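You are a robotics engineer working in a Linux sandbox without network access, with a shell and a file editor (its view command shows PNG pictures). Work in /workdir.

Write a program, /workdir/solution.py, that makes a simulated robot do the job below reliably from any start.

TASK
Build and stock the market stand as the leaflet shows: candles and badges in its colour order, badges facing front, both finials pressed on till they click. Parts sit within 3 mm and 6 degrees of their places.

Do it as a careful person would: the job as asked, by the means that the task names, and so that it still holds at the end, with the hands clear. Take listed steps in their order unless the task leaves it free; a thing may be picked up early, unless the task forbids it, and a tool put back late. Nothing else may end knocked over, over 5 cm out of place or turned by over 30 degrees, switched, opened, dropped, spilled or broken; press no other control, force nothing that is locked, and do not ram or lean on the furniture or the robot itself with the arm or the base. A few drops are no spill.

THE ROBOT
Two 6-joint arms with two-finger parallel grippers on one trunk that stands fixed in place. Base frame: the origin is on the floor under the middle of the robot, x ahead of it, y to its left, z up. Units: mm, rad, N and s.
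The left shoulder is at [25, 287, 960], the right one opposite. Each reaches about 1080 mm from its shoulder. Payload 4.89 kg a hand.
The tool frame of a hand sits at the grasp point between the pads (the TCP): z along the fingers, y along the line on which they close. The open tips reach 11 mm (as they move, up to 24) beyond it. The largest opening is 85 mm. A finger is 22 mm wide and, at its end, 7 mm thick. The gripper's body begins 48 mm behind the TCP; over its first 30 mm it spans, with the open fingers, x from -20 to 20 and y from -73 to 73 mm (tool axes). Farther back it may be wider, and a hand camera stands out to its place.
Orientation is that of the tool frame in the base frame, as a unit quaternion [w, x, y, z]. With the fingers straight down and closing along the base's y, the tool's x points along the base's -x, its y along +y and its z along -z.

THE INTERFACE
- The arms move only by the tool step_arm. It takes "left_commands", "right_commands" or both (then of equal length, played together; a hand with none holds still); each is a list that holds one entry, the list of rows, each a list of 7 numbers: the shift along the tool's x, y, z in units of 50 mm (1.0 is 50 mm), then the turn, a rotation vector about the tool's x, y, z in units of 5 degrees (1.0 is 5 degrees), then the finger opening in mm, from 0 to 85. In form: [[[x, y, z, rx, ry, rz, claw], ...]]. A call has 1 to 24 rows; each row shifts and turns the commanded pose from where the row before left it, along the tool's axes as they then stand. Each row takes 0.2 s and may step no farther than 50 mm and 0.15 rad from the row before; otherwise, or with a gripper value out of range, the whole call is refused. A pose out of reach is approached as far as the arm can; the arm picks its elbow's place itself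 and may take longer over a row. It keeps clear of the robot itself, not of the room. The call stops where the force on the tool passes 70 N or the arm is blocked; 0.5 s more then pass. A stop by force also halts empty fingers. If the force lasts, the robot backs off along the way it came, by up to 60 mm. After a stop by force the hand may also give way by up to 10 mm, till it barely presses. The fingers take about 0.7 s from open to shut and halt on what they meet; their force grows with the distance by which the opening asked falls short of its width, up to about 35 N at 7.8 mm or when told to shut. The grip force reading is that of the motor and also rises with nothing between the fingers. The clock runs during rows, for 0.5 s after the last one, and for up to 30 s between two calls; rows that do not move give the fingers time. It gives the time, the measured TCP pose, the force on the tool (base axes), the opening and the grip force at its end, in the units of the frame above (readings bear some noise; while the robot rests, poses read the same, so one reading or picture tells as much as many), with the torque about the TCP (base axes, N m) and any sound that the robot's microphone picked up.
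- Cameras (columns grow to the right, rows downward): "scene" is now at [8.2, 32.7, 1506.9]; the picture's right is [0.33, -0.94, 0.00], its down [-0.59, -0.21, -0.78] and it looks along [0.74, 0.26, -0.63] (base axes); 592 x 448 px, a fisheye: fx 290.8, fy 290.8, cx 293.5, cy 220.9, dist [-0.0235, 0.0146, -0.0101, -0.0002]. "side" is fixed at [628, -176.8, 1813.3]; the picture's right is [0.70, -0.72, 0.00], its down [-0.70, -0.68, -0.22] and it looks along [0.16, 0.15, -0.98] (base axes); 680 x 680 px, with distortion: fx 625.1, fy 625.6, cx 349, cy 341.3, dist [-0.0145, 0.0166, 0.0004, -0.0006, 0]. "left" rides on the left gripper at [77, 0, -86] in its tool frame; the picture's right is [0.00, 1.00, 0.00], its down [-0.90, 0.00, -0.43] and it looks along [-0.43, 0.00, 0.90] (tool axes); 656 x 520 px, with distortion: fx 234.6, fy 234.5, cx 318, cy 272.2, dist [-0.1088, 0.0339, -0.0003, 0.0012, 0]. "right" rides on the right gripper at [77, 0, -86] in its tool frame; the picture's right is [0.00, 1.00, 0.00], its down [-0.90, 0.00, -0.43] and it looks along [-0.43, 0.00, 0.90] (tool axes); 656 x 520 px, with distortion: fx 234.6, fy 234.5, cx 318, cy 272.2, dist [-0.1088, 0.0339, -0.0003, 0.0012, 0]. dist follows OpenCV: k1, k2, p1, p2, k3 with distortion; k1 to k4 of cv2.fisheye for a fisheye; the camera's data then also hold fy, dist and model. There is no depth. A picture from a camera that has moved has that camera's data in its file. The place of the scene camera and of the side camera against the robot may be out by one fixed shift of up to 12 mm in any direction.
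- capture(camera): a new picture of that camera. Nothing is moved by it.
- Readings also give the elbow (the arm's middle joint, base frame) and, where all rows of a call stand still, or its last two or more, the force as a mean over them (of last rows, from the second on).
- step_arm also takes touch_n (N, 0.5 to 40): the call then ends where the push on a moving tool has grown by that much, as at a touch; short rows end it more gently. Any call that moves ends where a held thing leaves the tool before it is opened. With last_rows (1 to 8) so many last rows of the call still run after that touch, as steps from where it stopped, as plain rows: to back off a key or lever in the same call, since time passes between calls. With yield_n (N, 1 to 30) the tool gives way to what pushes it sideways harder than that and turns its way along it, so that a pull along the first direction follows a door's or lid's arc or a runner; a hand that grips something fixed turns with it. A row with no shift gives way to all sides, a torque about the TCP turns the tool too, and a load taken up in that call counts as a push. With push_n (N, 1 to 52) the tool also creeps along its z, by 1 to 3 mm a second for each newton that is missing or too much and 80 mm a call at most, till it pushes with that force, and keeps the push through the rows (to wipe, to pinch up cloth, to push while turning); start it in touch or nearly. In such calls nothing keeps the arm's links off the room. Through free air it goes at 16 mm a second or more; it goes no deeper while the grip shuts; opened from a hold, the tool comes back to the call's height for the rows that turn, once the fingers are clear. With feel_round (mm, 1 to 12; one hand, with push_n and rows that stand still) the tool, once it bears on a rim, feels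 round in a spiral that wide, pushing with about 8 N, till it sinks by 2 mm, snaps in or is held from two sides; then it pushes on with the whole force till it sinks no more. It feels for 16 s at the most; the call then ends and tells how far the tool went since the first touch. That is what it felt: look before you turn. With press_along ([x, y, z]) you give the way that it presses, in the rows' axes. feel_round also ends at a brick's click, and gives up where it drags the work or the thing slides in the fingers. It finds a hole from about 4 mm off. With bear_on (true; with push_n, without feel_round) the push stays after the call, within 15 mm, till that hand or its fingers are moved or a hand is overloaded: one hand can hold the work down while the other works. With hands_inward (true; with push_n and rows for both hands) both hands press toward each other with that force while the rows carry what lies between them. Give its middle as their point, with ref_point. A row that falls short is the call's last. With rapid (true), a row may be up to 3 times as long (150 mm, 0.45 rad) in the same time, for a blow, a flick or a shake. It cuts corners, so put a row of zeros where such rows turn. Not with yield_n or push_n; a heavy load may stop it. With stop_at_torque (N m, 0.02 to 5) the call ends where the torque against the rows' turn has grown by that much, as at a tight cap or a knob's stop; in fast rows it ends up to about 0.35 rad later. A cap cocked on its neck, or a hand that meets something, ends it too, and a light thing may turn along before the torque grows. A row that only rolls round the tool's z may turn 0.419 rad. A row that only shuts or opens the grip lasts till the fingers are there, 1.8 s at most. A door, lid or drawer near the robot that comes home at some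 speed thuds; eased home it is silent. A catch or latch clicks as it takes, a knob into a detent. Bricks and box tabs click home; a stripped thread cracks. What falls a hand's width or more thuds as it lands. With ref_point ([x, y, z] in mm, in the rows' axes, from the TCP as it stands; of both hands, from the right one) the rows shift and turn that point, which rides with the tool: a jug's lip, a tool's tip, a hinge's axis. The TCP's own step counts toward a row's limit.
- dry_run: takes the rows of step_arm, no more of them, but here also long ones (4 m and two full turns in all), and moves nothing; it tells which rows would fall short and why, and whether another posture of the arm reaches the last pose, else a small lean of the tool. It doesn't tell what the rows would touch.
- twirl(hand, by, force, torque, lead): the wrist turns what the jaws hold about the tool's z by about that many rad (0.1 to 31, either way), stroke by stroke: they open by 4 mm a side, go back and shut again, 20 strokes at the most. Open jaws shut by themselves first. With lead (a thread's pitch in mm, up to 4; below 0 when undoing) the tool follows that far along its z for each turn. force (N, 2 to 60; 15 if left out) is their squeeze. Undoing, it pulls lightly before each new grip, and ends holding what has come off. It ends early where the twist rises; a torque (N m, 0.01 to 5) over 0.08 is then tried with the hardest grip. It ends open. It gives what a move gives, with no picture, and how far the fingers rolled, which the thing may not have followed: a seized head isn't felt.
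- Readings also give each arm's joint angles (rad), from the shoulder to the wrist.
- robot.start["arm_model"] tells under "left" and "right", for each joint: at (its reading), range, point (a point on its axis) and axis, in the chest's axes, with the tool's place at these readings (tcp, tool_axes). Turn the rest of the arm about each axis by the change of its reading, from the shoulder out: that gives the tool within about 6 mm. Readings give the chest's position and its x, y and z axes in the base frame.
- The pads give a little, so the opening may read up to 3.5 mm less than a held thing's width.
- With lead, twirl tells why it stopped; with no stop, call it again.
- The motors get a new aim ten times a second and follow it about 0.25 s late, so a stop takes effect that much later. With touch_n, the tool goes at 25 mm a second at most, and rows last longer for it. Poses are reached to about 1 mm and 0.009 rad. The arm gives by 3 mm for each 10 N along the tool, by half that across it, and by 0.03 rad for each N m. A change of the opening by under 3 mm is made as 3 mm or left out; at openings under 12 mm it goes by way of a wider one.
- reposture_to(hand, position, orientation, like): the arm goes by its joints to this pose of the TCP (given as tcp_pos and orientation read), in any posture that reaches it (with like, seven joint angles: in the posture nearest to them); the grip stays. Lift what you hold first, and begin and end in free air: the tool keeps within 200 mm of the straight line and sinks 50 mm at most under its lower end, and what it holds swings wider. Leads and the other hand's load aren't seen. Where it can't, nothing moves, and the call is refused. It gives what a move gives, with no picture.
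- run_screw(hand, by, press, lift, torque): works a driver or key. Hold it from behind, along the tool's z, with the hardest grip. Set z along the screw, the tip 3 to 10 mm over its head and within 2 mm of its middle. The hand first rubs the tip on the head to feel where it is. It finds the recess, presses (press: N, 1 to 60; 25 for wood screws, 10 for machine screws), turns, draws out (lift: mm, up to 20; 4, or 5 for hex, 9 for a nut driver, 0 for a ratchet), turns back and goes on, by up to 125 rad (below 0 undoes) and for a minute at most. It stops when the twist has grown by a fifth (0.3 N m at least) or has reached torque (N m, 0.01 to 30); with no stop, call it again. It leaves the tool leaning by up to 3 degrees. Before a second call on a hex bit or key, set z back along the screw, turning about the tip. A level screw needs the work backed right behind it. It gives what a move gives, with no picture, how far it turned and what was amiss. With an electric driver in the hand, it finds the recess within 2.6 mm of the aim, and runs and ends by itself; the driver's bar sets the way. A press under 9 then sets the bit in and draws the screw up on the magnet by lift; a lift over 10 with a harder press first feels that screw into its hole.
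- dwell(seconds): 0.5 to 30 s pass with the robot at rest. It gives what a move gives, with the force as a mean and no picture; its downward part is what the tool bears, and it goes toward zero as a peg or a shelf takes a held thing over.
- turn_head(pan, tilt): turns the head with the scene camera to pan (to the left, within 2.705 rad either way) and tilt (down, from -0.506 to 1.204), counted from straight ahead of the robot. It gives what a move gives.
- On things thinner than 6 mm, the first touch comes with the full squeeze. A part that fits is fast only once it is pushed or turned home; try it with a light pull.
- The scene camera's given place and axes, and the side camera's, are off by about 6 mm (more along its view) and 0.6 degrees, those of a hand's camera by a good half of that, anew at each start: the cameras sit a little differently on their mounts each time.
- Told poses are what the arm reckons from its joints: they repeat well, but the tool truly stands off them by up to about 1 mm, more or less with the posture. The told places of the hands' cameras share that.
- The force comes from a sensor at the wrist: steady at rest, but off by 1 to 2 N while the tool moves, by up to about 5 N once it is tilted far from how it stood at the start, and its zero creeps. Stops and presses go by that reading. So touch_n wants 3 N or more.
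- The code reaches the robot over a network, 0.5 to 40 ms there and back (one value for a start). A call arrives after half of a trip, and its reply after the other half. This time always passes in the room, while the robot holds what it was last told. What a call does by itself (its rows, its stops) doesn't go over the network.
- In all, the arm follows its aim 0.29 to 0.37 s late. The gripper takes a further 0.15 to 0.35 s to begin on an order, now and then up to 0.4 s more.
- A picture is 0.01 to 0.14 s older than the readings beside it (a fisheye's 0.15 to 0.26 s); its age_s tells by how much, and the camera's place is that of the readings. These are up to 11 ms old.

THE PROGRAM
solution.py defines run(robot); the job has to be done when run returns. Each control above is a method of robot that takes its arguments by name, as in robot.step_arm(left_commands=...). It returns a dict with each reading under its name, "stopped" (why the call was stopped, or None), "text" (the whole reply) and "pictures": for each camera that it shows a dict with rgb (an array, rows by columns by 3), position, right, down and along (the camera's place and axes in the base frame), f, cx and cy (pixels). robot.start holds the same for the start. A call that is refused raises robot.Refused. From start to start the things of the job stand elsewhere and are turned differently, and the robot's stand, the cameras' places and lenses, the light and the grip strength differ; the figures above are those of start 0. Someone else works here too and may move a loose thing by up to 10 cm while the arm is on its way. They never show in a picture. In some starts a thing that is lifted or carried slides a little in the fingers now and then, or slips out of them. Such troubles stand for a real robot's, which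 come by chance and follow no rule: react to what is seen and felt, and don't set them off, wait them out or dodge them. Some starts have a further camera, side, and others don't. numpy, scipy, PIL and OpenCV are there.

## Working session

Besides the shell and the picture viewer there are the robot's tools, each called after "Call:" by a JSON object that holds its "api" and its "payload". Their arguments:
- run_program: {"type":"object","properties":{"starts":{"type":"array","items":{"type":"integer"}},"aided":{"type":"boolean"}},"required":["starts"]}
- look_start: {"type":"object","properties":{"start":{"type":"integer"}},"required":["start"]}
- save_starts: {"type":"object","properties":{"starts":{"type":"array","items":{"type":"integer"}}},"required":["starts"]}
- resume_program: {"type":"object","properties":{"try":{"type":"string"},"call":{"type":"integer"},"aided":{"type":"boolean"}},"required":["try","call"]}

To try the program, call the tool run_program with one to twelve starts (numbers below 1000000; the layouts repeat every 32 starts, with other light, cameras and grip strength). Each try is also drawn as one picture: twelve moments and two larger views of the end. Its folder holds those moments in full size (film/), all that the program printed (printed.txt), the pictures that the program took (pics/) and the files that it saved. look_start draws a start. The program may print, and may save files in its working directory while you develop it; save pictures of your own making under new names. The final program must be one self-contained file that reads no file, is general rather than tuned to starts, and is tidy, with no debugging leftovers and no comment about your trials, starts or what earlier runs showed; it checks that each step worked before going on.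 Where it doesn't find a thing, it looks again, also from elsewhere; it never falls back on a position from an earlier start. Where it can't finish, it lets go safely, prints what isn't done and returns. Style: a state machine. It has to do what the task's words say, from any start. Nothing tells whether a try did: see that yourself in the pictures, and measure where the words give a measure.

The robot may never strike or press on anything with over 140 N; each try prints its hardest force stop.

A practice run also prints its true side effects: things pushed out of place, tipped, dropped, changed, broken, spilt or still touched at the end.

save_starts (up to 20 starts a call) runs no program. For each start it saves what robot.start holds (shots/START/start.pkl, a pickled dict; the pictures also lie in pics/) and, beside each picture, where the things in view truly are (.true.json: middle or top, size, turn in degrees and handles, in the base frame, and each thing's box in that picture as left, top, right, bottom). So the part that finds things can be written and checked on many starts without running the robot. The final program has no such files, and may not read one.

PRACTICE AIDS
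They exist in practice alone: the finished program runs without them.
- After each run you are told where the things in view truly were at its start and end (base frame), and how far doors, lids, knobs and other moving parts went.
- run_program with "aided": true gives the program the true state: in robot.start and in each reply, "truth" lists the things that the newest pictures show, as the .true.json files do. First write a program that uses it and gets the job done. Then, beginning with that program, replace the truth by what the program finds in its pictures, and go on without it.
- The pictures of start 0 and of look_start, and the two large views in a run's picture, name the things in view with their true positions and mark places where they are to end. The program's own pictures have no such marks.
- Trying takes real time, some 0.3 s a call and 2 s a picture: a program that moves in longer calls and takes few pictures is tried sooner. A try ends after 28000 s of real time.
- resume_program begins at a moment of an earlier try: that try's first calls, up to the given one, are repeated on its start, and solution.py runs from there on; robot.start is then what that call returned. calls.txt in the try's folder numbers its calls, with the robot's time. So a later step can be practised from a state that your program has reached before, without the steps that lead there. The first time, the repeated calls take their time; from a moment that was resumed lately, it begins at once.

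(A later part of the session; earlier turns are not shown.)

```bash
cd /workdir; cat src/d_find.py src/e_arm.py
```

```text
# ---------------------------------------------------------------------------
# Finding things on the table
# ---------------------------------------------------------------------------

WORK_AREA = ((520.0, 1280.0), (-640.0, 700.0))
CELL = 4.0
FULL_TURN, HALF_TURN = np.arange(-180, 180, 3.0), np.arange(-90, 90, 2.0)


class ColourMap:
    """What some views say about the colours on level planes over the table: 1 yes, -1 no, 0 not seen."""

    def __init__(self, views, known=(), area=WORK_AREA):
        self.views, self.area = views, area
        self.solids = {view: [thing.solid(view) for thing in known] for view in views}
        self.levels, self.layers = {}, {}

    def level(self, z):
        if z not in self.levels:
            points = level_grid(*self.area, CELL, z)
            flat, self.levels[z] = points.reshape(-1, 3), []
            for view in self.views:
                seen = view.shows(flat)
                seen[seen] = ~hidden(view.eye[:3, 3], flat[seen], self.solids[view], 2.0, 6.0)
                self.levels[z].append((seen.reshape(points.shape[:2]), view.colours(view.pixels(points))))
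        return self.levels[z]

    def layer(self, z, colour):
        z = TABLE_Z + 6.0 * round((z - TABLE_Z) / 6.0)
        if (z, colour) not in self.layers:
            votes = sum(seen * (2.0 * is_colour(rgb, colour) - 1) for seen, rgb in self.level(z))
            count = sum(seen.astype(float) for seen, _ in self.level(z))
            self.layers[z, colour] = np.pad((votes / np.maximum(count, 1)).astype(np.float32), 60)
        return self.layers[z, colour]

    def places(self, marks, stance, yaws, count):
        """The best level places for a thing with these marks that stands like stance: score and pose."""
        points = carry(stance, [point for point, _, _ in marks])
        layers = [self.layer(point[2], colour) for point, (_, colour, _) in zip(points, marks)]
        weights = np.array([weight for _, _, weight in marks], np.float32)
        rows, columns = np.array(layers[0].shape) - 120
        scores = np.zeros((len(yaws), rows, columns), np.float32)
        for score, yaw in zip(scores, yaws):
            cells = np.round(carry(turn(EZ, yaw), points)[:, :2] / CELL).astype(int) + 60
            for (i, j), layer, weight in zip(cells, layers, weights / np.abs(weights).sum()):
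                score += weight * layer[i:i + rows, j:j + columns]
        found = []
        for _ in range(count):
            k, i, j = np.unravel_index(scores.argmax(), scores.shape)
            place = shift(self.area[0][0] + i * CELL, self.area[1][0] + j * CELL) @ turn(EZ, yaws[k]) @ stance
            found.append((float(scores[k, i, j]), place))
            alike = np.abs((np.asarray(yaws) - yaws[k] + 180) % 360 - 180) < 20
            scores[alike, max(i - 4, 0):i + 5, max(j - 4, 0):j + 5] = -9
        return found

    def table_area(self):
        """The ranges of x and y over which the grey of the table top shows."""
        grey = cv2.medianBlur(np.uint8(self.layer(TABLE_Z, "grey")[60:-60, 60:-60] > 0), 7)
        _, labels, sizes, _ = cv2.connectedComponentsWithStats(grey)
        points = level_grid(*self.area, CELL, TABLE_Z)[labels == 1 + sizes[1:, cv2.CC_STAT_AREA].argmax()]
        return [tuple(np.percentile(points[:, i], (0.2, 99.8))) for i in (0, 1)]

    def room_around(self, thing):
        """A function that tells how far points lie inside the free table top, were the thing not there."""
        points = level_grid(*self.area, CELL, TABLE_Z)
        own = (np.abs(carry(inverse(thing.world()), points)[..., :2]) < thing.shape.boxes[0, 3:5] + 6).all(-1)
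        free = np.uint8(own | (self.layer(TABLE_Z, "grey")[60:-60, 60:-60] > 0))
        free = cv2.medianBlur(cv2.morphologyEx(free, cv2.MORPH_CLOSE, np.ones((3, 3), np.uint8)), 3)
        room = CELL * (distance_transform_edt(free) - distance_transform_edt(1 - free))

        def room_at(spots):
            cells = np.round((spots[..., :2] - points[0, 0, :2]) / CELL).astype(int)
            return room[tuple(np.moveaxis(np.clip(cells, 0, np.array(room.shape) - 1), -1, 0))]
        return room_at


def best_order(table, colours):
    """The likeliest order of the colours and its lead over the next, from a table [guess, place, colour]."""
    scores = {order: np.sqrt(table[:, range(len(order)), order]).mean(1).max()
              for order in itertools.permutations(range(len(colours)))}
    first, second = sorted(scores, key=scores.get, reverse=True)[:2]
    return [colours[i] for i in first], scores[first] - scores[second]


def read_row(view, leaflet, spots, colours):
    """The order in which the leaflet shows the colours at its spots, and how sure that is."""
    guesses, patch = level_grid((-7, 7.1), (-5, 5.1), 1.0, 0.0), level_grid((-2, 2.1), (-2, 2.1), 2.0, 0.0)
    points = guesses.reshape(-1, 1, 1, 3) + np.array(spots)[:, None] + patch.reshape(-1, 3)
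    points = carry(leaflet.world() @ SHEET, points)
    around = carry(leaflet.world() @ SHEET, level_grid((-45, 5), (15, 85), 5.0, 0.0).reshape(-1, 3))
    rgb = view.colours(view.pixels(points)) / np.median(view.colours(view.pixels(around)), 0)
    return best_order(np.stack([(likeness(rgb, name) * view.shows(points)).mean(2) for name in colours], 2), colours)


def around(point, reach):
    return (point[0] - reach, point[0] + reach), (point[1] - reach, point[1] + reach)


def track(views, root, things):
    """Bring a thing and what it carries up to date; the share of their edges that the views bear out."""
    group = [thing for thing in things if root in thing.lineage()]
    fit(views, {thing: thing.play for thing in group}, things, (5, 3, 2))
    if agreement(views, group, things) < 0.75:
        refit(views, root, [root.pose], 3 * np.array(root.play), things, (16, 10, 6, 3, 2))
    return agreement(views, group, things)


def track_load(views, part, things):
    """Bring the pose of a part in the fingers up to date.

    The hand's own camera sees it edge-on, so a slide shows clearly only on a wide part, or in a second view.
    """
    spread = part.play
    if len(views) > 1:
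        spread = np.where(part.play > 1, 4, 1) * part.play
    fit(views, {part: spread}, things, (5, 3, 2))
    if (len(views) > 1 or np.ptp(part.shape.corners[:, 0]) > 100) and agreement(views[-1:], [part], things) < 0.8:
        down = unit(-views[0].tool[2, :3] * (1, 0, 1))
        starts = [pose(PAD_MIDDLE + slid * down) @ turn(EY, swung) @ pose(-PAD_MIDDLE) @ part.home
                  for slid in (0, 7, 14, 22, -6) for swung in (0, -7, 7, -15, 15, -26, 26)]
        refit(views, part, starts, 2 * part.play, things, (8, 4, 2))


def seek_moved(views, root, things):
    """Fit the base or the tray, with what it carries, from the likeliest places near where it was."""
    group = [thing for thing in things if root in thing.lineage()]
    marks = [(carry(inverse(root.pose) @ thing.world(), point), colour, weight)
             for thing in group for point, colour, weight in thing.shape.marks]
    others = [thing for thing in things if thing not in group]
    colours = ColourMap(views, others, around(root.pose[:2, 3], 330))
    found = colours.places(marks, shift(z=TABLE_Z), yaw_of(root.pose) + np.arange(-60, 61, 2.0), 5)
    refit(views, root, [T for _, T in found], ON_TABLE, things, (12, 8, 4, 2))


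class Stain:
    """Where a view has a part's colour over the table: above 0 yes, below 0 no, 0 where that cannot be told."""

    SPAN, GRAIN = 1.8, 0.009        # of the undistorted picture, in tangents

    def __init__(self, view, part, things):
        self.back = inverse(view.eye)
        rays = 1500 * level_grid((-self.SPAN, self.SPAN), (-self.SPAN, self.SPAN), self.GRAIN, 1.0)
        far, eye = carry(view.eye, rays.reshape(-1, 3)), view.eye[:3, 3]
        own = is_colour(view.colours(view.lens(rays)), "white" if part.colour == "cream" else part.colour).ravel()
        alike = [thing.solid(view) for thing in things
                 if thing is not part and (thing.colour == part.colour or thing.kind == "leaflet")]
        votes = np.where(own & hidden(eye, far, [TABLE], 0, 0), 1.0, -0.5) * view.shows(far)
        votes[own] *= ~hidden(eye, far[own], alike, 2, 0)
        self.votes = np.float32(votes.reshape(rays.shape[:2]))
        self.blur(2.0)

    def blur(self, width):
        self.soft = cv2.GaussianBlur(self.votes, (0, 0), width)

    def at(self, points):
        """The votes at points, and where these are in the picture."""
        local = carry(self.back, points)
        cells = (local[..., :2] / np.maximum(local[..., 2:], 1) + self.SPAN) / self.GRAIN + 0.5
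        cells = np.clip(cells, 0, len(self.soft) - 1)
        return self.soft[cells[..., 0].astype(int), cells[..., 1].astype(int)], cells

    def cover(self, bodies):
        """For each body of points, how much more of the picture it covers with the colour than without."""
        votes, cells = self.at(bodies)
        cells = cells - cells.mean(1, keepdims=True)
        return votes.mean(1) * np.abs(np.linalg.det(cells.transpose(0, 2, 1) @ cells)) ** 0.3


def poses_by_colour(views, part, things, area):
    """Resting poses in which a part accounts for most of its colour in the views, the best first.

    They are found by a random search uphill.
    """
    stains, chance = [Stain(view, part, things) for view in views], np.random.default_rng(len(views))
    body = part.shape.body[:64] - part.shape.middle
    agility = 8 / np.sqrt((body ** 2).mean(0).sum() - (body ** 2).mean(0) + 200)      # rad about each of its axes
    grid = level_grid(*area, 7.0, TABLE_Z + 300).reshape(-1, 3)
    grounds = np.full(len(grid), TABLE_Z + 20)
    for thing in things:
        if thing is not part and thing.kind != "leaflet":
            corners = carry(thing.world(), thing.shape.corners)
            over = ((grid > corners.min(0) - 30) & (grid < corners.max(0) + 30))[:, :2].all(1)
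            grounds[over] = np.maximum(grounds[over], min(corners[:, 2].max(), TABLE_Z + 110))
    nearest = cKDTree(grid[:, :2])

    def settled(middles, turns):
        """The middles, moved so that the part neither floats nor sinks into the table, and their scores."""
        points = middles[:, None] + body @ turns.transpose(0, 2, 1)
        lowest, (off, i) = points[..., 2].min(1), nearest.query(middles[:, :2])
        drop = (np.clip(lowest, TABLE_Z, grounds[i] + 4) - lowest)[:, None] * EZ
        return middles + drop, sum(stain.cover(points + drop[:, None]) for stain in stains) - 1e6 * (off > 7)

    reach = np.abs(body).max()
    spots = np.vstack([(grid * (1, 1, 0) + z * EZ)[z < grounds + min(reach, 50)] for z in TABLE_Z + np.arange(4, 160, 10)])
    votes = np.array([stain.at(spots)[0] for stain in stains])
    spots = spots[np.argsort(-(np.sqrt(votes + 0.51) * (votes != 0)).sum(0))[:int(30 + 12 * reach)]]
    turns = Rotation.random(6000, chance).as_matrix()
    middles, scores = settled(chance.choice(spots, 6000), turns)
    for size in np.geomspace(1.0, 0.06, 24):
        best = np.argsort(-scores)[:int(60 + 200 * size)]
        for stain in stains:
            stain.blur(0.4 + 1.3 * size)
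        steps = chance.normal(0, size, (10, len(best), 6)) * np.linspace(0, 1, 10)[:, None, None]
        swings = Rotation.from_rotvec((steps[..., 3:] * agility).reshape(-1, 3)).as_matrix()
        turns = (turns[best] @ swings.reshape(10, -1, 3, 3)).reshape(-1, 3, 3)
        middles, scores = settled((middles[best] + 12 * steps[..., :3]).reshape(-1, 3), turns)
        kept = scores.reshape(10, -1).argmax(0) * len(best) + np.arange(len(best))
        middles, turns, scores = middles[kept], turns[kept], scores[kept]
    return [pose(middles[i], turns[i]) @ pose(-part.shape.middle) for i in np.argsort(-scores)]


def turned_over(part, T, turns):
    """A part's poses after each of the turns about its middle."""
    return [T @ pose(part.shape.middle) @ each @ pose(-part.shape.middle) for each in turns]


def levelled(part, T):
    """A part's pose, set square on the ground where it very nearly is so."""
    up = T[2, :3]
    axis = np.eye(3)[np.abs(up).argmax()] * np.sign(up[np.abs(up).argmax()])
    if np.degrees(np.arccos(min(up @ axis, 1))) > (12 if part.kind == "finial" else 2):
        return T
    return turned_over(part, T, [pose(axes=spin(np.cross(axis, up)))])[0]


def likely_poses(views, part, things, area):
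    """Where a lost part may be: where its colour is, straight under where it was, or shifted on the level."""
    middle, places = pose(part.shape.middle), []
    for T in poses_by_colour(views, part, things, area):
        if all(distance(T @ middle, other @ middle) > 6 or abs(T[:3, 2] @ other[:3, 2]) < 0.97 for other in places):
            places.append(T)
    flips = [np.eye(4)] + [turn(axis, 180) for axis in np.eye(3)[:1 if part.shape.rounds else 3]]
    starts = [start for T in places[:3] for start in turned_over(part, T, flips)]
    starts += [at_height(part.world(), z) for z in (TABLE_Z + 3, RACK_Z)]
    if part.shape.marks:
        colours = ColourMap(views, [thing for thing in things if thing is not part], area)
        yaws = [0] if part.shape.rounds else HALF_TURN
        starts += [T for z in (TABLE_Z, RACK_Z) for _, T in colours.places(part.shape.marks, shift(z=z), yaws, 2)]
    return starts


def faces_rightly(views, badge):
    """Whether the views from behind a badge show its colour in its middle, and those from the front its button."""
    ring, score = carry(badge.world() @ shift(0, -2, 28.5) @ turn(EX, 90), 10.5 * np.array(compass(12))), 0.0
    for view in views:
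        coloured = is_colour(view.colours(view.pixels(ring)), badge.colour)
        score += unit(view.eye[:3, 3] - ring[0]) @ badge.world()[:3, 1] * (view.shows(ring) @ (coloured - 0.5))
    return score > 0


def is_plausible(views, part, things):
    """Whether the views bear out a loose part's pose; a tall one does not stand on its tip."""
    if part.kind in ("candle", "post") and lean_of(part.pose) > 150:
        return False
    return (presence(views, part, things) > 0.5 and agreement(views, [part], things) > 0.38
            and (part.kind != "badge" or faces_rightly(views, part)))


def best_fit(views, part, starts, last, things):
    """The best pose that a loose part's fit reaches from the starts; None where the views bear out none."""
    found = []
    for start in starts:
        part.lay(start)
        for view in views:
            view.wobble = np.zeros(6)
        fit(views, {part: (4, 4, 4, 20, 20, 1) if part.kind == "finial" else ANYHOW}, things, (8, 5, 3, 2))
        # Of two poses that look alike, the likelier has turned over less and has its foot nearer to the old place.
        doubt = lean_of(inverse(last) @ part.pose) / 30 + np.hypot(*(part.pose - last)[:2, 3]) / 25
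        log("  seek", part.middle(), part.pose[:3, 2], part.pose[:3, 1], edge_count(views, [part], things), round(merit(views, [part], things)), round(presence(views, part, things), 2), round(doubt, 1), quiet=True)  #dev
        if is_plausible(views, part, things):
            found.append((merit(views, [part], things) - doubt, part.pose))
    return max(found, key=lambda one: one[0])[1] if found else None


def seek_part(views, part, things, area):
    """Find a part wherever and however it lies in an area; False, and no change, where the views do not show it."""
    last = part.world()
    T = best_fit(views, part, likely_poses(views, part, things, area), last, things)
    if T is not None and part.kind == "finial":
        turns = [turn(EZ, yaw) @ turn(EY, lean) for lean in (45, 90, 135) for yaw in range(0, 360, 45)]
        T = best_fit(views, part, turned_over(part, T, [np.eye(4), turn(EY, 180)] + turns), last, things)
    if T is not None and part.shape.rounds:
        T = T @ turn(EZ, np.degrees(np.arctan2(-T[2, 1], -T[2, 0])))        # a round part gets a level y
    part.lay(last if T is None else levelled(part, T), LOOSE)
    return T is not None


# ---------------------------------------------------------------------------
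# The arms
# ---------------------------------------------------------------------------

DOWN = turn(EY, 180)            # the tool with its fingers down and its camera on the robot's side
ARM_LENGTH = 817.0              # upper arm and forearm
WRIST_LINK, TOOL_LENGTH = 100.0, 242.0
MAX_STRETCH = ARM_LENGTH - 9.0
MAX_ROLL, MAX_LEAN = 168.0, 70.0
STIFFNESS = 3.3                 # N for each mm that the arm gives
PAD_MIDDLE = np.array([0, 0, 12.0])
WRIST_BOX = np.array([[0, 0, 0, 55, 55, 55]], float)


class Trouble(Exception):
    """A step did not work out."""


def tool_pose(position, yaw=0.0, tilt=0.0, cant=0.0):
    """Tilt swings the fingers away from the camera's side; cant swings them along the closing line."""
    return pose(position) @ turn(EZ, yaw) @ turn((cant, -tilt, 0), 1) @ DOWN


def tool_angles(T):
    upright = T @ DOWN
    swing = unit(np.cross(EZ, upright[:3, 2])) * lean_of(upright)
    yaw = yaw_of(turn(swing, -1) @ upright)
    cant, pitch, _ = carry(turn(EZ, -yaw), swing)
    return np.array([yaw, -pitch, cant])


def way_out(T):
    """The way along which the open fingers leave a part at the tool pose T: as nearly up as may be."""
    up = EZ - T[2, 1] * T[:3, 1]
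    return unit(up) if np.linalg.norm(up) > 0.7 else -T[:3, 2]


class Hand:
    """One arm with its gripper and camera."""

    def __init__(self, robot, name):
        self.robot, self.name = robot, name
        self.sign = 1.0 if name == "left" else -1.0
        start, model = robot.start, robot.start["arm_model"][name]
        points = np.array(model["point"], float)
        self.shoulder = points[0] + start["chest position"]
        self.offset = float((points[5] - points[0]) @ np.array(model["axis"][1]))
        u, _, vt = np.linalg.svd(np.array(model["tool_axes"], float).T)
        self.told_mount = inverse(pose(start[name + "_tcp_pos"], u @ vt)) @ camera_pose(start["pictures"][name])
        self.mount, self.gain = self.told_mount.copy(), np.ones(3, np.float32)
        self.claw, self.load, self.skew, self.sounds = 85.0, None, np.eye(4), ""
        self.note(start)
        self.free_force = self.force        # the last reading with nothing touched

    def note(self, reply):
        w, x, y, z = reply[self.name + "_orientation"]
        self.tool = pose(reply[self.name + "_tcp_pos"], Rotation.from_quat([x, y, z, w]).as_matrix()) @ self.skew
        self.force = np.array(reply[self.name + "_force"], float)
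        self.opening = float(reply[self.name + "_opening"])
        self.stopped = reply.get("stopped")
        self.sounds += reply.get("heard") or ""

    def posture(self, T):
        """Stretch of the arm, roll of the last joint, and the places of the wrist's joints, for tool poses."""
        x, z = T[..., :3, 0], T[..., :3, 2]
        wrist = T[..., :3, 3] - TOOL_LENGTH * z
        dx, dy = wrist[..., 0] - self.shoulder[0], wrist[..., 1] - self.shoulder[1]
        heading = np.arctan2(dy, dx) - np.arcsin(np.clip(self.offset / np.hypot(dx, dy), -1, 1))
        across = np.stack([-np.sin(heading), np.cos(heading), 0 * heading], -1)
        link = unit(np.cross(z, across))
        knuckle = wrist - WRIST_LINK * link
        forearm_end = knuckle - self.offset * across
        roll = np.degrees(np.arctan2((np.cross(link, x) * z).sum(-1), -(link * x).sum(-1)))
        return np.linalg.norm(forearm_end - self.shoulder, axis=-1), roll, (knuckle, forearm_end)

    def strain(self, T):
        """How awkward tool poses are for the arm; endless where it cannot reach them."""
        stretch, roll, (knuckle, forearm_end) = self.posture(T)
        lean = np.degrees(np.arccos(np.clip(-T[..., 2, 2], -1, 1)))
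        sideways = np.abs((unit(knuckle - forearm_end) * T[..., :3, 2]).sum(-1))
        cost = (np.maximum(stretch - 750, 0) / 45) ** 2 + (np.maximum(np.abs(roll) - 135, 0) / 25) ** 2
        cost = cost + (roll / 250) ** 2 + (np.maximum(lean - 48, 0) / 12) ** 2
        fits = (stretch <= MAX_STRETCH) & (np.abs(roll) <= MAX_ROLL) & (lean <= MAX_LEAN) & (sideways < 0.88)
        return np.where(fits, cost, np.inf)

    def within_reach(self, T):
        """The pose, drawn level toward the shoulder as far as is needed to reach it."""
        for _ in range(8):
            excess = self.posture(T)[0] - MAX_STRETCH
            if excess <= 0:
                break
            T = pose(unit((self.shoulder - T[:3, 3]) * (1, 1, 0)) * (excess + 1.0)) @ T
        return T

    def solids(self, T, opening):
        wrist = [(pose(point), WRIST_BOX) for point in self.posture(T)[2]]
        return [(T, np.vstack([finger_boxes(opening), HAND_BODY]))] + wrist

    def line(self, A, B, step=45.0):
        """Poses from A to B, turning the way round that the last joint allows."""
        first, last = tool_angles(A), tool_angles(B)
        wanted = self.posture(B)[1] - self.posture(A)[1]
        change = last - first
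        change[0] -= 360 * np.round((change[0] - wanted) / 360)
        count = int(max(1, np.ceil(distance(A, B) / step), np.ceil(np.abs(change).sum() / 8.0)))
        poses = [tool_pose(A[:3, 3] + s * (B[:3, 3] - A[:3, 3]), *(first + s * change))
                 for s in np.arange(1, count + 1) / count]
        return [self.within_reach(T) for T in poses[:-1]] + [B]

    def follow(self, poses, **options):
        """Go through the poses; False where the move was stopped."""
        rows, last = [], self.tool
        for T in poses:
            twist = twist_between(last, T)
            count = int(max(1, np.ceil(np.linalg.norm(twist[:3]) / 49), np.ceil(np.linalg.norm(twist[3:]) / 0.145)))
            for i in range(count):
                along = spin(twist[3:] * i / count).T @ twist[:3]
                rows.append([*along / count / 50, *np.degrees(twist[3:]) / count / 5])
            last = T
        for chunk in np.array_split(np.array(rows), -(-len(rows) // 24)):
            self.send(chunk, **options)
            if self.stopped:
                return False
        return True

    def send(self, rows, **options):
        commands = [[[float(v) for v in row] + [float(self.claw)] for row in rows]]
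        self.note(self.robot.step_arm(**{self.name + "_commands": commands}, **options))
        if self.load and (self.opening < 1.0 or "left the tool" in (self.stopped or "")):
            self.let_go()
            raise Trouble("the part slipped out of the fingers")

    def go(self, T, step=45.0, **options):
        return self.follow(self.line(self.tool, T, step), **options)

    def glide(self, offset, step=45.0, **options):
        """Shift the tool without turning it."""
        count = int(np.ceil(max(np.linalg.norm(offset), 0.1) / step))
        return self.follow([pose(np.array(offset) * (i + 1) / count) @ self.tool for i in range(count)], **options)

    def rise(self, height, step=45.0, **options):
        return self.glide((self.within_reach(shift(z=height) @ self.tool) - self.tool)[:3, 3], step, **options)

    def press(self, force, **options):
        """Push straight down."""
        self.send(np.zeros((3, 6)), push_n=force, press_along=[float(v) for v in -self.tool[2, :3]], **options)

    def bears(self):
        """Whether something under the hand has stopped it or holds it up."""
        return bool(self.stopped) or self.force[2] > self.free_force[2] + 2.2

    def grip(self, opening):
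        self.claw = opening
        self.send(np.zeros((1, 6)))

    def take(self, thing, held):
        """From now on the thing rides with the tool, at the pose held, and slides about the pads if at all."""
        closing = np.abs(held[1, :3])
        thing.lay(held, np.r_[1.5 - 1.1 * closing, 0.4 + 1.6 * closing])
        self.load, thing.holder, thing.home = thing, self, held
        thing.pivot = carry(inverse(held), PAD_MIDDLE)

    def let_go(self):
        self.load.lay(self.load.world())
        self.load = None

    def look(self):
        return View(self, self.robot.capture(camera=self.name)["pictures"][self.name], self.opening)

    def trust(self, view):
        """Take the tool to be where a fitted view, just taken, has it."""
        self.skew = inverse(view.told_tool) @ view.tool
        self.tool = view.tool
```

```bash
cd /workdir; cat src/f_plan.py
```

```text
# ---------------------------------------------------------------------------
# Planning: clearance, grips and routes
# ---------------------------------------------------------------------------

FAR = 30.0                      # wider gaps count as this wide
TILTS = (-20, -10, 0, 8, 16, 24, 32, 40, 48)
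PAD_WIDTH = 22.0
SAG = 30.0                      # how far a part may slide down in the fingers unseen


def box_set(solids):
    """Middles, axes and half sizes, in the base frame, of all the boxes of some solids."""
    return (np.vstack([carry(T, boxes[:, :3]) for T, boxes in solids]),
            np.vstack([np.broadcast_to(T[:3, :3].T, (len(boxes), 3, 3)) for T, boxes in solids]),
            np.vstack([boxes[:, 3:] for _, boxes in solids]))


def obstacles_of(things, table=True):
    return box_set([TABLE] * table + [thing.solid() for thing in things])


def gaps(solids, obstacles):
    """For each box of the obstacles, the gap to the nearest box of the solids; below 0 where they overlap."""
    (middle_a, axes_a, half_a), (middle_b, axes_b, half_b) = box_set(solids), obstacles
    apart = middle_b[None] - middle_a[:, None]
    outside = np.maximum(np.abs(np.einsum("jkl,ijl->ijk", axes_b, apart)) - half_b, 0)
    i, j = np.nonzero(np.linalg.norm(outside, axis=2) - np.linalg.norm(half_a, axis=1)[:, None] < FAR)
    crossed = np.cross(axes_a[i][:, :, None], axes_b[j][:, None]).reshape(-1, 9, 3)
    ways = unit(np.concatenate([axes_a[i], axes_b[j], crossed + 1e-6 * EZ], 1))
    room = (np.abs(ways @ apart[i, j, :, None]) - np.abs(ways @ axes_a[i].transpose(0, 2, 1)) @ half_a[i, :, None]
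            - np.abs(ways @ axes_b[j].transpose(0, 2, 1)) @ half_b[j, :, None])
    result = np.full(len(middle_b), FAR)
    np.minimum.at(result, j, room.max((1, 2), initial=-np.inf))
    return result


class Grip:
    """The tool's pose in a part's axes, the width between the pads, and what speaks against it."""

    def __init__(self, T, width, cost, slack, grounded=False):
        self.pose, self.width, self.opening, self.cost = T, width, width + slack, cost
        self.grounded = grounded        # the finger tips have to scrape what the part lies on

    def squared(self, held):
        """A part's pose in the tool once the pads have squared and centred it."""
        swing = pose(axes=spin(np.cross(held[:3, :3] @ self.pose[:3, 1], EY)))
        square = pose(PAD_MIDDLE) @ swing @ pose(-PAD_MIDDLE) @ held
        return shift(y=-(square @ self.pose)[1, 3]) @ square


class Handling:
    """How a kind of part is held and seated.

    A hold is a pose in the part's axes, at the lowest height of the finger tips, with the height
    over it where the pads should bear, and a cost. The part looks the same after each of its
    turns. It may land on ledges at some heights over its seat; the first is the rim, on which
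    it rests squarely when shifted by beside. The hand is clear of it once it has risen by clear.
    """

    def __init__(self, kind, holds, width, turns, ledges, beside, clear, slack=9.0, tilts=TILTS):
        self.kind, self.ledges, self.beside, self.clear = kind, ledges, beside, clear
        self.turns = np.array([turn(EZ, 360.0 * i / turns) for i in range(turns)])
        self.grips, body = [], box_set([(np.eye(4), SHAPES[kind].boxes)])
        for (hold, bearing, cost), tilt, flip in itertools.product(holds, tilts, (0, 180) if turns == 1 else (0,)):
            T = hold @ turn(EZ, flip) @ self.over_hold(width, bearing, tilt)
            if gaps([(T, HAND_BODY)], body).min() > 3:
                self.grips.append(Grip(T, width, cost + ((tilt - 8) / (24 if tilt > 8 else 18)) ** 2, slack))

    @staticmethod
    def over_hold(width, bearing, tilt):
        """The tool's pose over a hold, with the pads' lowest corner level with it and their middle over it."""
        t, tip = np.radians(max(abs(tilt), 0.01)), finger_reach(width)
        behind = bearing * np.tan(t)
        ahead = min(bearing / np.tan(t), PAD_WIDTH / np.cos(t) - behind)
        along = (behind - ahead) / 2 - tip * np.sin(t) + PAD_WIDTH / 2 * np.cos(t)
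        return tool_pose((np.sign(tilt) * along, 0, tip * np.cos(t) + PAD_WIDTH / 2 * np.sin(t)), 0, tilt)

    def grips_at(self, T):
        """The grips on a part at the pose T: the usual ones where it stands upright, else pinches from above."""
        if lean_of(T) < 6:
            return self.grips
        grips, up, body = [], T[2, :3], box_set([(np.eye(4), SHAPES[self.kind].boxes)])
        for point, axis, width, bearings, cost in PINCHES[self.kind]:
            over = unit(up - (up @ axis) * axis)
            hold = pose(point, np.c_[np.cross(axis, over), axis, over])
            for bearing, tilt, flip in itertools.product(bearings, range(-72, 49, 8), (0, 180) if abs(up @ axis) < 0.7 else ()):
                tool = hold @ shift(z=-bearing) @ turn(EZ, flip) @ self.over_hold(width, bearing, tilt)
                if gaps([(tool, np.vstack([finger_boxes(width + 2), HAND_BODY]))], body).min() > 0.3:
                    grips.append(Grip(tool, width, cost + 5 / (bearing + 1) + (tilt / 60) ** 2, 10.0, bearing < 1))
        return grips

    def strains(self, hand, T, grip):
        """The tool's poses for a grip on each turn of a part at T, and their strain there and on the way up."""
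        tools = T @ self.turns @ grip
        return tools, np.maximum(hand.strain(tools), hand.strain(shift(z=self.clear) @ tools))


def holds_along(floor, bearing):
    return [(shift(x, 0, floor), bearing, (x / 45) ** 2) for x in (0, -25, 25, -50, 50, -75, 75)]


HANDLING = {handling.kind: handling for handling in (
    Handling("base", [(shift(x, 0, 14.5) @ turn(EZ, 90), 2.5, 0) for x in (-140, 140)], 20, 1, (), None, 25,
             slack=3.0, tilts=(0,)),
    Handling("side", [(shift(10, 0, 42), 15, 0), (shift(30, 0, 56), 15, 0.8), (shift(-24, 0, 22), 15, 1.2)],
             9, 1, (12,), (0, 5.5), 66),
    Handling("candle shelf", holds_along(1.5, 6), 54, 2, (16,), (5, 0), 35),
    Handling("badge shelf", holds_along(1.5, 6), 54, 2, (16,), (5, 0), 35),
    Handling("badge", [(shift(0, -2, 21), 9, 0)], 6, 1, (9,), (0, 3.5), 45),
    Handling("candle", [(shift(z=55), 12, 0)], 22, 24, (48,), (0, 4.5), 60),
    Handling("post", [(shift(z=60), 13, 0), (shift(z=68), 9, 0.5)], 14, 24, (11,), (0, 4.5), 72),
    Handling("sign", holds_along(14, 11), 16, 2, (46, 37), (0, 4.5), 58),
    Handling("finial", [(shift(z=2.5), 5.5, 0)], 20, 24, (9,), None, 30),
)}


# Where a fallen part can be pinched: point, closing line, width, heights of the point over the finger tips, cost.
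PINCHES = {
    "side": [((10, 0, 57), EY, 9, (15,), 0), ((30, 0, 71), EY, 9, (15, 8), 0), ((-30, 0, 42), EY, 9, (15,), 0.5),
             ((30, 0, 70), EX, 60, (3, 8), 0), ((30, 0, 93), EX, 26, (3, 6), 1), ((-30, 0, 57), EX, 26, (3, 6), 2)],
    "candle shelf": [((x, 0, 6), EY, 54, (4.5, 2.5), abs(x) / 45) for x in (0, -40, 40)],
    "badge shelf": [((x, 0, 6), EY, 54, (4.5, 2.5), abs(x) / 45) for x in (0, -40, 40)],
    "badge": [((0, -2, 30), EY, 6, (8,), 0), ((0, 0, 30), EX, 36, (3.5, 0.1), 2), ((0, 0, 20), EX, 36, (3.5, 0.1), 3),
              ((0, 0, 28), EZ, 56, (3.5, 0.1), 3)],
    "candle": [((0, 0, z), EY, 22, (9, 5), 0) for z in (68, 62)],
    "post": [((0, 0, z), EY, 14, (5.5, 3.5), 0) for z in (72, 55)] + [((0, 0, 100), EY, 8, (10, 4), 2)],
    "sign": [((x, 0, 22), EY, 16, (10, 5), abs(x) / 45) for x in (0, -40, 40)]
            + [((x, 0, 18), EZ, 36, (6.5,), abs(x) / 45) for x in (0, -40, 40)],
    "finial": [((0, 0, 8), EY, 20, (7, 4), 0), ((0, 0, 9.75), EZ, 19.5, (6, 3), 1)],
}


def crowding(hand, tool, opening, obstacles):
    """A cost for what stands near the hand at a pose; endless where it would touch."""
    gap = gaps(hand.solids(tool, opening), obstacles)
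    return ((np.maximum(8 - gap, 0) / 5) ** 2).sum() if gap.min() > 0.5 else np.inf


def roomiest(hand, tools, costs, opening, obstacles):
    """The cost and the index of the best of some tool poses, with their crowding counted in."""
    best = (np.inf, 0)
    for i in np.argsort(costs):
        if costs[i] >= best[0]:
            break
        best = min(best, (costs[i] + crowding(hand, tools[i], opening, obstacles), i))
    return best


class Plan:
    """Which hand takes a part with which grip, and with which of its turns it takes and seats it."""

    def __init__(self, cost, part, hand, grip, pick_turn=np.eye(4), seat_turn=np.eye(4)):
        self.cost, self.part, self.hand, self.grip = cost, part, hand, grip
        self.pick_turn, self.seat_turn, self.clear = pick_turn, seat_turn, HANDLING[part.kind].clear


def plan_move(part, start, seat, hands, things):
    """The best plan that brings a part from the pose start to the pose seat, or None."""
    handling, options, best = HANDLING[part.kind], [], None
    grips = handling.grips_at(start)
    poses = np.array([grip.pose for grip in grips]).reshape(-1, 1, 4, 4)
    for hand in hands:
        ends = [handling.strains(hand, T, poses) for T in (start, seat)]
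        least = np.array([grip.cost for grip in grips]) + sum(strains.min(1) for _, strains in ends)
        options += [(least[i], hand, grips[i], [(tools[i], strains[i]) for tools, strains in ends])
                    for i in np.nonzero(np.isfinite(least))[0]]
    obstacles = obstacles_of([thing for thing in things if thing is not part])
    for least, hand, grip, ends in sorted(options, key=lambda option: option[0]):
        if least >= (best.cost if best else np.inf):
            break
        cost_a, a = roomiest(hand, *ends[0], grip.opening, obstacles)
        cost_b, b = roomiest(hand, *ends[1], grip.opening, obstacles) if cost_a < np.inf else (np.inf, 0)
        if grip.cost + cost_a + cost_b < (best.cost if best else np.inf):
            best = Plan(grip.cost + cost_a + cost_b, part, hand, grip, handling.turns[a], handling.turns[b])
    return best


def resting_poses(part, stances, near, things, room_at):
    """Poses for laying a part on the free table in one of the stances, the nearest places first."""
    spots = level_grid((660, 900), (-500, 501), 40.0, TABLE_Z).reshape(-1, 3)
    obstacles, taken = obstacles_of([thing for thing in things if thing is not part], table=False), []
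    for spot in spots[np.argsort(np.linalg.norm(spots - near, axis=1))]:
        if room_at(spot) < 40 or any(np.linalg.norm(spot - other) < 100 for other in taken):
            continue
        for stance in stances:
            corners = carry(stance, part.shape.corners)
            T = pose(spot - (*carry(stance, part.shape.middle)[:2], corners[:, 2].min())) @ stance
            if room_at(carry(T, part.shape.corners)).min() > 15 and gaps([(T, part.shape.boxes)], obstacles).min() > 25:
                taken.append(spot)
                yield T


def plan_turn_over(part, seats, hands, things, room_at):
    """A plan and a goal for laying a fallen part down afresh, so that it can be taken to one of the seats."""
    flat, rolled = (turn(EX, -90), turn(EX, 90)), (turn(EY, 90),)
    lying = rolled if part.shape.rounds else flat if part.kind in ("side", "badge") else (np.eye(4),)
    stances = [turn(EZ, yaw) @ stance for yaw in range(0, 360, 30) for stance in lying]
    options = []
    for goal in itertools.islice(resting_poses(part, stances, (720, 0, TABLE_Z), things, room_at), 120):
        plan = plan_move(part, part.world(), goal, hands, things)
        onward = [plan_move(part, goal, seat, hands, things) for seat in seats] if plan else []
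        if any(onward):
            options.append((plan.cost + 2 * min(each.cost for each in onward if each), plan, goal))
        if len(options) == 8:
            break
    return min(options, key=lambda option: option[0], default=(0, None, None))[1:]


def fingers_on(point, hands, obstacles, stiffness, drag=(0, 0, 0)):
    """Cost, hand and pose for resting the shut fingers on a point and drawing them on by drag."""
    yaws, tilts = np.array(list(itertools.product(range(-180, 180, 15), range(0, 40, 5)))).T
    tools = np.array([tool_pose(point, yaw, tilt) @ shift(z=-finger_reach(0)) for yaw, tilt in zip(yaws, tilts)])
    options = []
    for hand in hands:
        costs = hand.strain(shift(z=12) @ tools) + stiffness * tilts ** 2
        if any(drag):
            costs += hand.strain(pose(drag) @ tools) + [crowding(hand, pose(drag) @ T, 0, obstacles) for T in tools]
        cost, i = roomiest(hand, tools, costs, 0, obstacles)
        options.append((cost, hand, tools[i]))
    return min(options, key=lambda option: option[0])


def plan_press(part, hands, things):
    """The hand and the pose with which the shut fingers rest on top of a part."""
    boxes = part.shape.boxes
    top = carry(part.world(), max(boxes[:, :3] + boxes[:, 3:] * EZ, key=lambda point: point[2]))
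    cost, hand, T = fingers_on(top, hands, obstacles_of([thing for thing in things if thing is not part]), 1 / 36)
    if cost == np.inf:
        raise Trouble("no hand reaches the top of the part")
    return hand, T


def plan_nudge(part, hands, things, area):
    """The hand, its pose on top of a hemmed-in part, and the shift by which it drags that clear; or None."""
    T, boxes = part.solid()
    obstacles = middles, axes, halves = obstacles_of([thing for thing in things if thing is not part])
    rising = middles[:, 2] + (np.abs(axes[..., 2]) * halves).sum(1) > carry(T, part.shape.corners)[:, 2].min() + 4
    column = part.middle() + np.arange(0, 70, 0.5)[:, None] * EZ
    top = column[hidden(column[-1] + 100 * EZ, column, [(T, boxes)], 0.1, 0) | (column == column[0]).all(1)][-1]
    options = []
    for way in compass(16):
        rooms = []
        for drag in np.arange(0, 61, 6.0)[:, None] * way:
            rooms.append(np.minimum(gaps([(pose(drag) @ T, boxes)], obstacles)[rising], 22))
            on_table = all(low + 50 < at < high - 50 for at, (low, high) in zip(top + drag, area))
            if (rooms[-1] < np.minimum(rooms[0] - 1, 2)).any() or (len(rooms) > 1 and not on_table):
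                break
            if len(rooms) > 2:
                options.append((((22 - rooms[-1]) ** 2).sum() + np.linalg.norm(drag), drag))
    for _, drag in sorted(options, key=lambda option: option[0])[:12]:
        for ahead in (0, 4):
            cost, hand, tool = fingers_on(top + ahead * unit(drag), hands, obstacles, 1 / 200, drag)
            if cost < np.inf:
                return hand, tool, drag
    return None


def effort(bases, demands, hands, things):
    """For each of some poses of the base, what it costs to bring the demanded parts to their places on it."""
    total = np.zeros(len(bases))
    for part, place in demands:
        handling, least = HANDLING[part.kind], np.full(len(bases), 8.0)
        obstacles = obstacles_of([thing for thing in things if thing is not part])
        for hand, grip in itertools.product(hands, handling.grips):
            pick = roomiest(hand, *handling.strains(hand, part.world(), grip.pose), grip.opening, obstacles)[0]
            if np.isfinite(pick):
                seat = handling.strains(hand, (bases @ place)[:, None], grip.pose)[1].min(1)
                least = np.minimum(least, grip.cost + pick + seat)
        total += least + least ** 2 / 3
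    return total


def slide_path(A, B):
    """Poses of a thing that slides on the table from A to B."""
    change = (yaw_of(B) - yaw_of(A) + 180) % 360 - 180
    steps = np.linspace(0, 1, 2 + int(distance(A, B) / 10 + abs(change) / 3))
    return np.array([pose(s * (B[:3, 3] - A[:3, 3])) @ A @ turn(EZ, s * change) for s in steps])


def wrench_on(path, end):
    """How hard the table's friction twists the grip at x = end along a slide, as a share of the most it can."""
    spread = 140.0              # of the friction round the middle of the base
    x, y, _, _, _, yaw = np.array([twist_between(A, B) for A, B in zip(path, path[1:])]).T
    twist = np.abs(spread ** 2 * yaw - end * y) / np.sqrt(x ** 2 + y ** 2 + (spread * yaw) ** 2 + 1e-9)
    return twist.max() / np.hypot(spread, end)


def plan_slide(base, demands, hands, things, room_at):
    """A plan and a goal for drawing the base to where the work is easiest; None where it is best left."""
    here, handling = base.world(), HANDLING["base"]
    rim = np.c_[base.shape.rows[:, :3], np.ones(len(base.shape.rows))][::3]

    def room(poses):
        return room_at((poses @ rim.T).transpose(0, 2, 1)).min(1)

    moves = np.array(list(itertools.product(range(-240, 41, 20), range(-140, 141, 20), range(-120, 121, 10))), float)
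    goals = np.array([shift(x, y) @ here @ turn(EZ, yaw) for x, y, yaw in moves])
    moves, goals = moves[room(goals) > 6], goals[room(goals) > 6]
    efforts = effort(np.r_[[here], goals], demands, hands, things)
    best, least = None, efforts[0]
    costs = (efforts[1:] + np.maximum(24 - room(goals), 0) / 12
             + 4.0 + np.hypot(*moves[:, :2].T) / 120 + np.abs(moves[:, 2]) / 50)
    obstacles = obstacles_of([thing for thing in things if base not in thing.lineage()])
    for i in np.argsort(costs):
        if costs[i] >= least:
            break
        path = slide_path(here, goals[i])
        squeeze = (np.maximum(4 - room(path).min(), 0) / 8) ** 2
        wrench = {end: 5 * wrench_on(path, 140 * end) ** 4 for end in (-1, 1)}
        for hand, grip in itertools.product(hands, handling.grips):
            cost = grip.cost + costs[i] + squeeze + wrench[np.sign(grip.pose[0, 3])]
            cost += handling.strains(hand, path[:, None], grip.pose)[1].max()
            if cost < least:
                cost += max(crowding(hand, T @ grip.pose, grip.opening, obstacles) for T in path[::2])
                if cost < least:
                    best, least = (Plan(cost, base, hand, grip), goals[i]), cost
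    return best


def is_clear(hand, T, obstacles):
    """Whether the hand and its load keep well clear of the obstacles with the tool at T."""
    load = [(shift(z=-sag) @ T @ hand.load.pose, hand.load.shape.boxes) for sag in (0, SAG - 17) if hand.load]
    return gaps(hand.solids(T, max(hand.opening, hand.claw)) + load, obstacles).min() > 16


def route(hand, goal, things):
    """Poses up, across and down to the goal, as low as keeps the hand and its load well clear."""
    obstacles = obstacles_of([thing for thing in things if thing is not hand.load])
    for z in np.arange(max(hand.tool[2, 3], goal[2, 3]), 1200, 15):
        up, over = hand.within_reach(at_height(hand.tool, z)), hand.within_reach(at_height(goal, z))
        if all(is_clear(hand, T, obstacles) for T in [over, up] + hand.line(up, over, 15)):
            return up, over, goal
    raise Trouble("there is no free way for the hand")


def is_at(part, T):
    return distance(T, part.world()) < 3 and min(angle(T @ other, part.world()) for other in HANDLING[part.kind].turns) < 9


def top_of(things):
    return max(carry(thing.world(), thing.shape.corners)[:, 2].max() for thing in things)


def likeliest_spot(misses):
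    """Where to try a part next, as an offset from where its seat seems to be, after it missed at these.

    The camera is less sure along its line of sight, which is x, than across it.
    """
    spots = level_grid((-4, 4.1), (-4, 4.1), 0.25, 0.0)[..., :2]
    far = (spots ** 2 * (0.65, 1.3)).sum(-1)
    belief = np.exp(-far / 1.3) + 0.08 * np.exp(-far / 6.0)
    for miss in misses:
        belief *= 1 - 0.9 * np.exp(-(((spots - miss) ** 2).sum(-1) / 0.5) ** 2)
    return spots.reshape(-1, 2)[cv2.GaussianBlur(belief, (0, 0), 2.0).argmax()]
```

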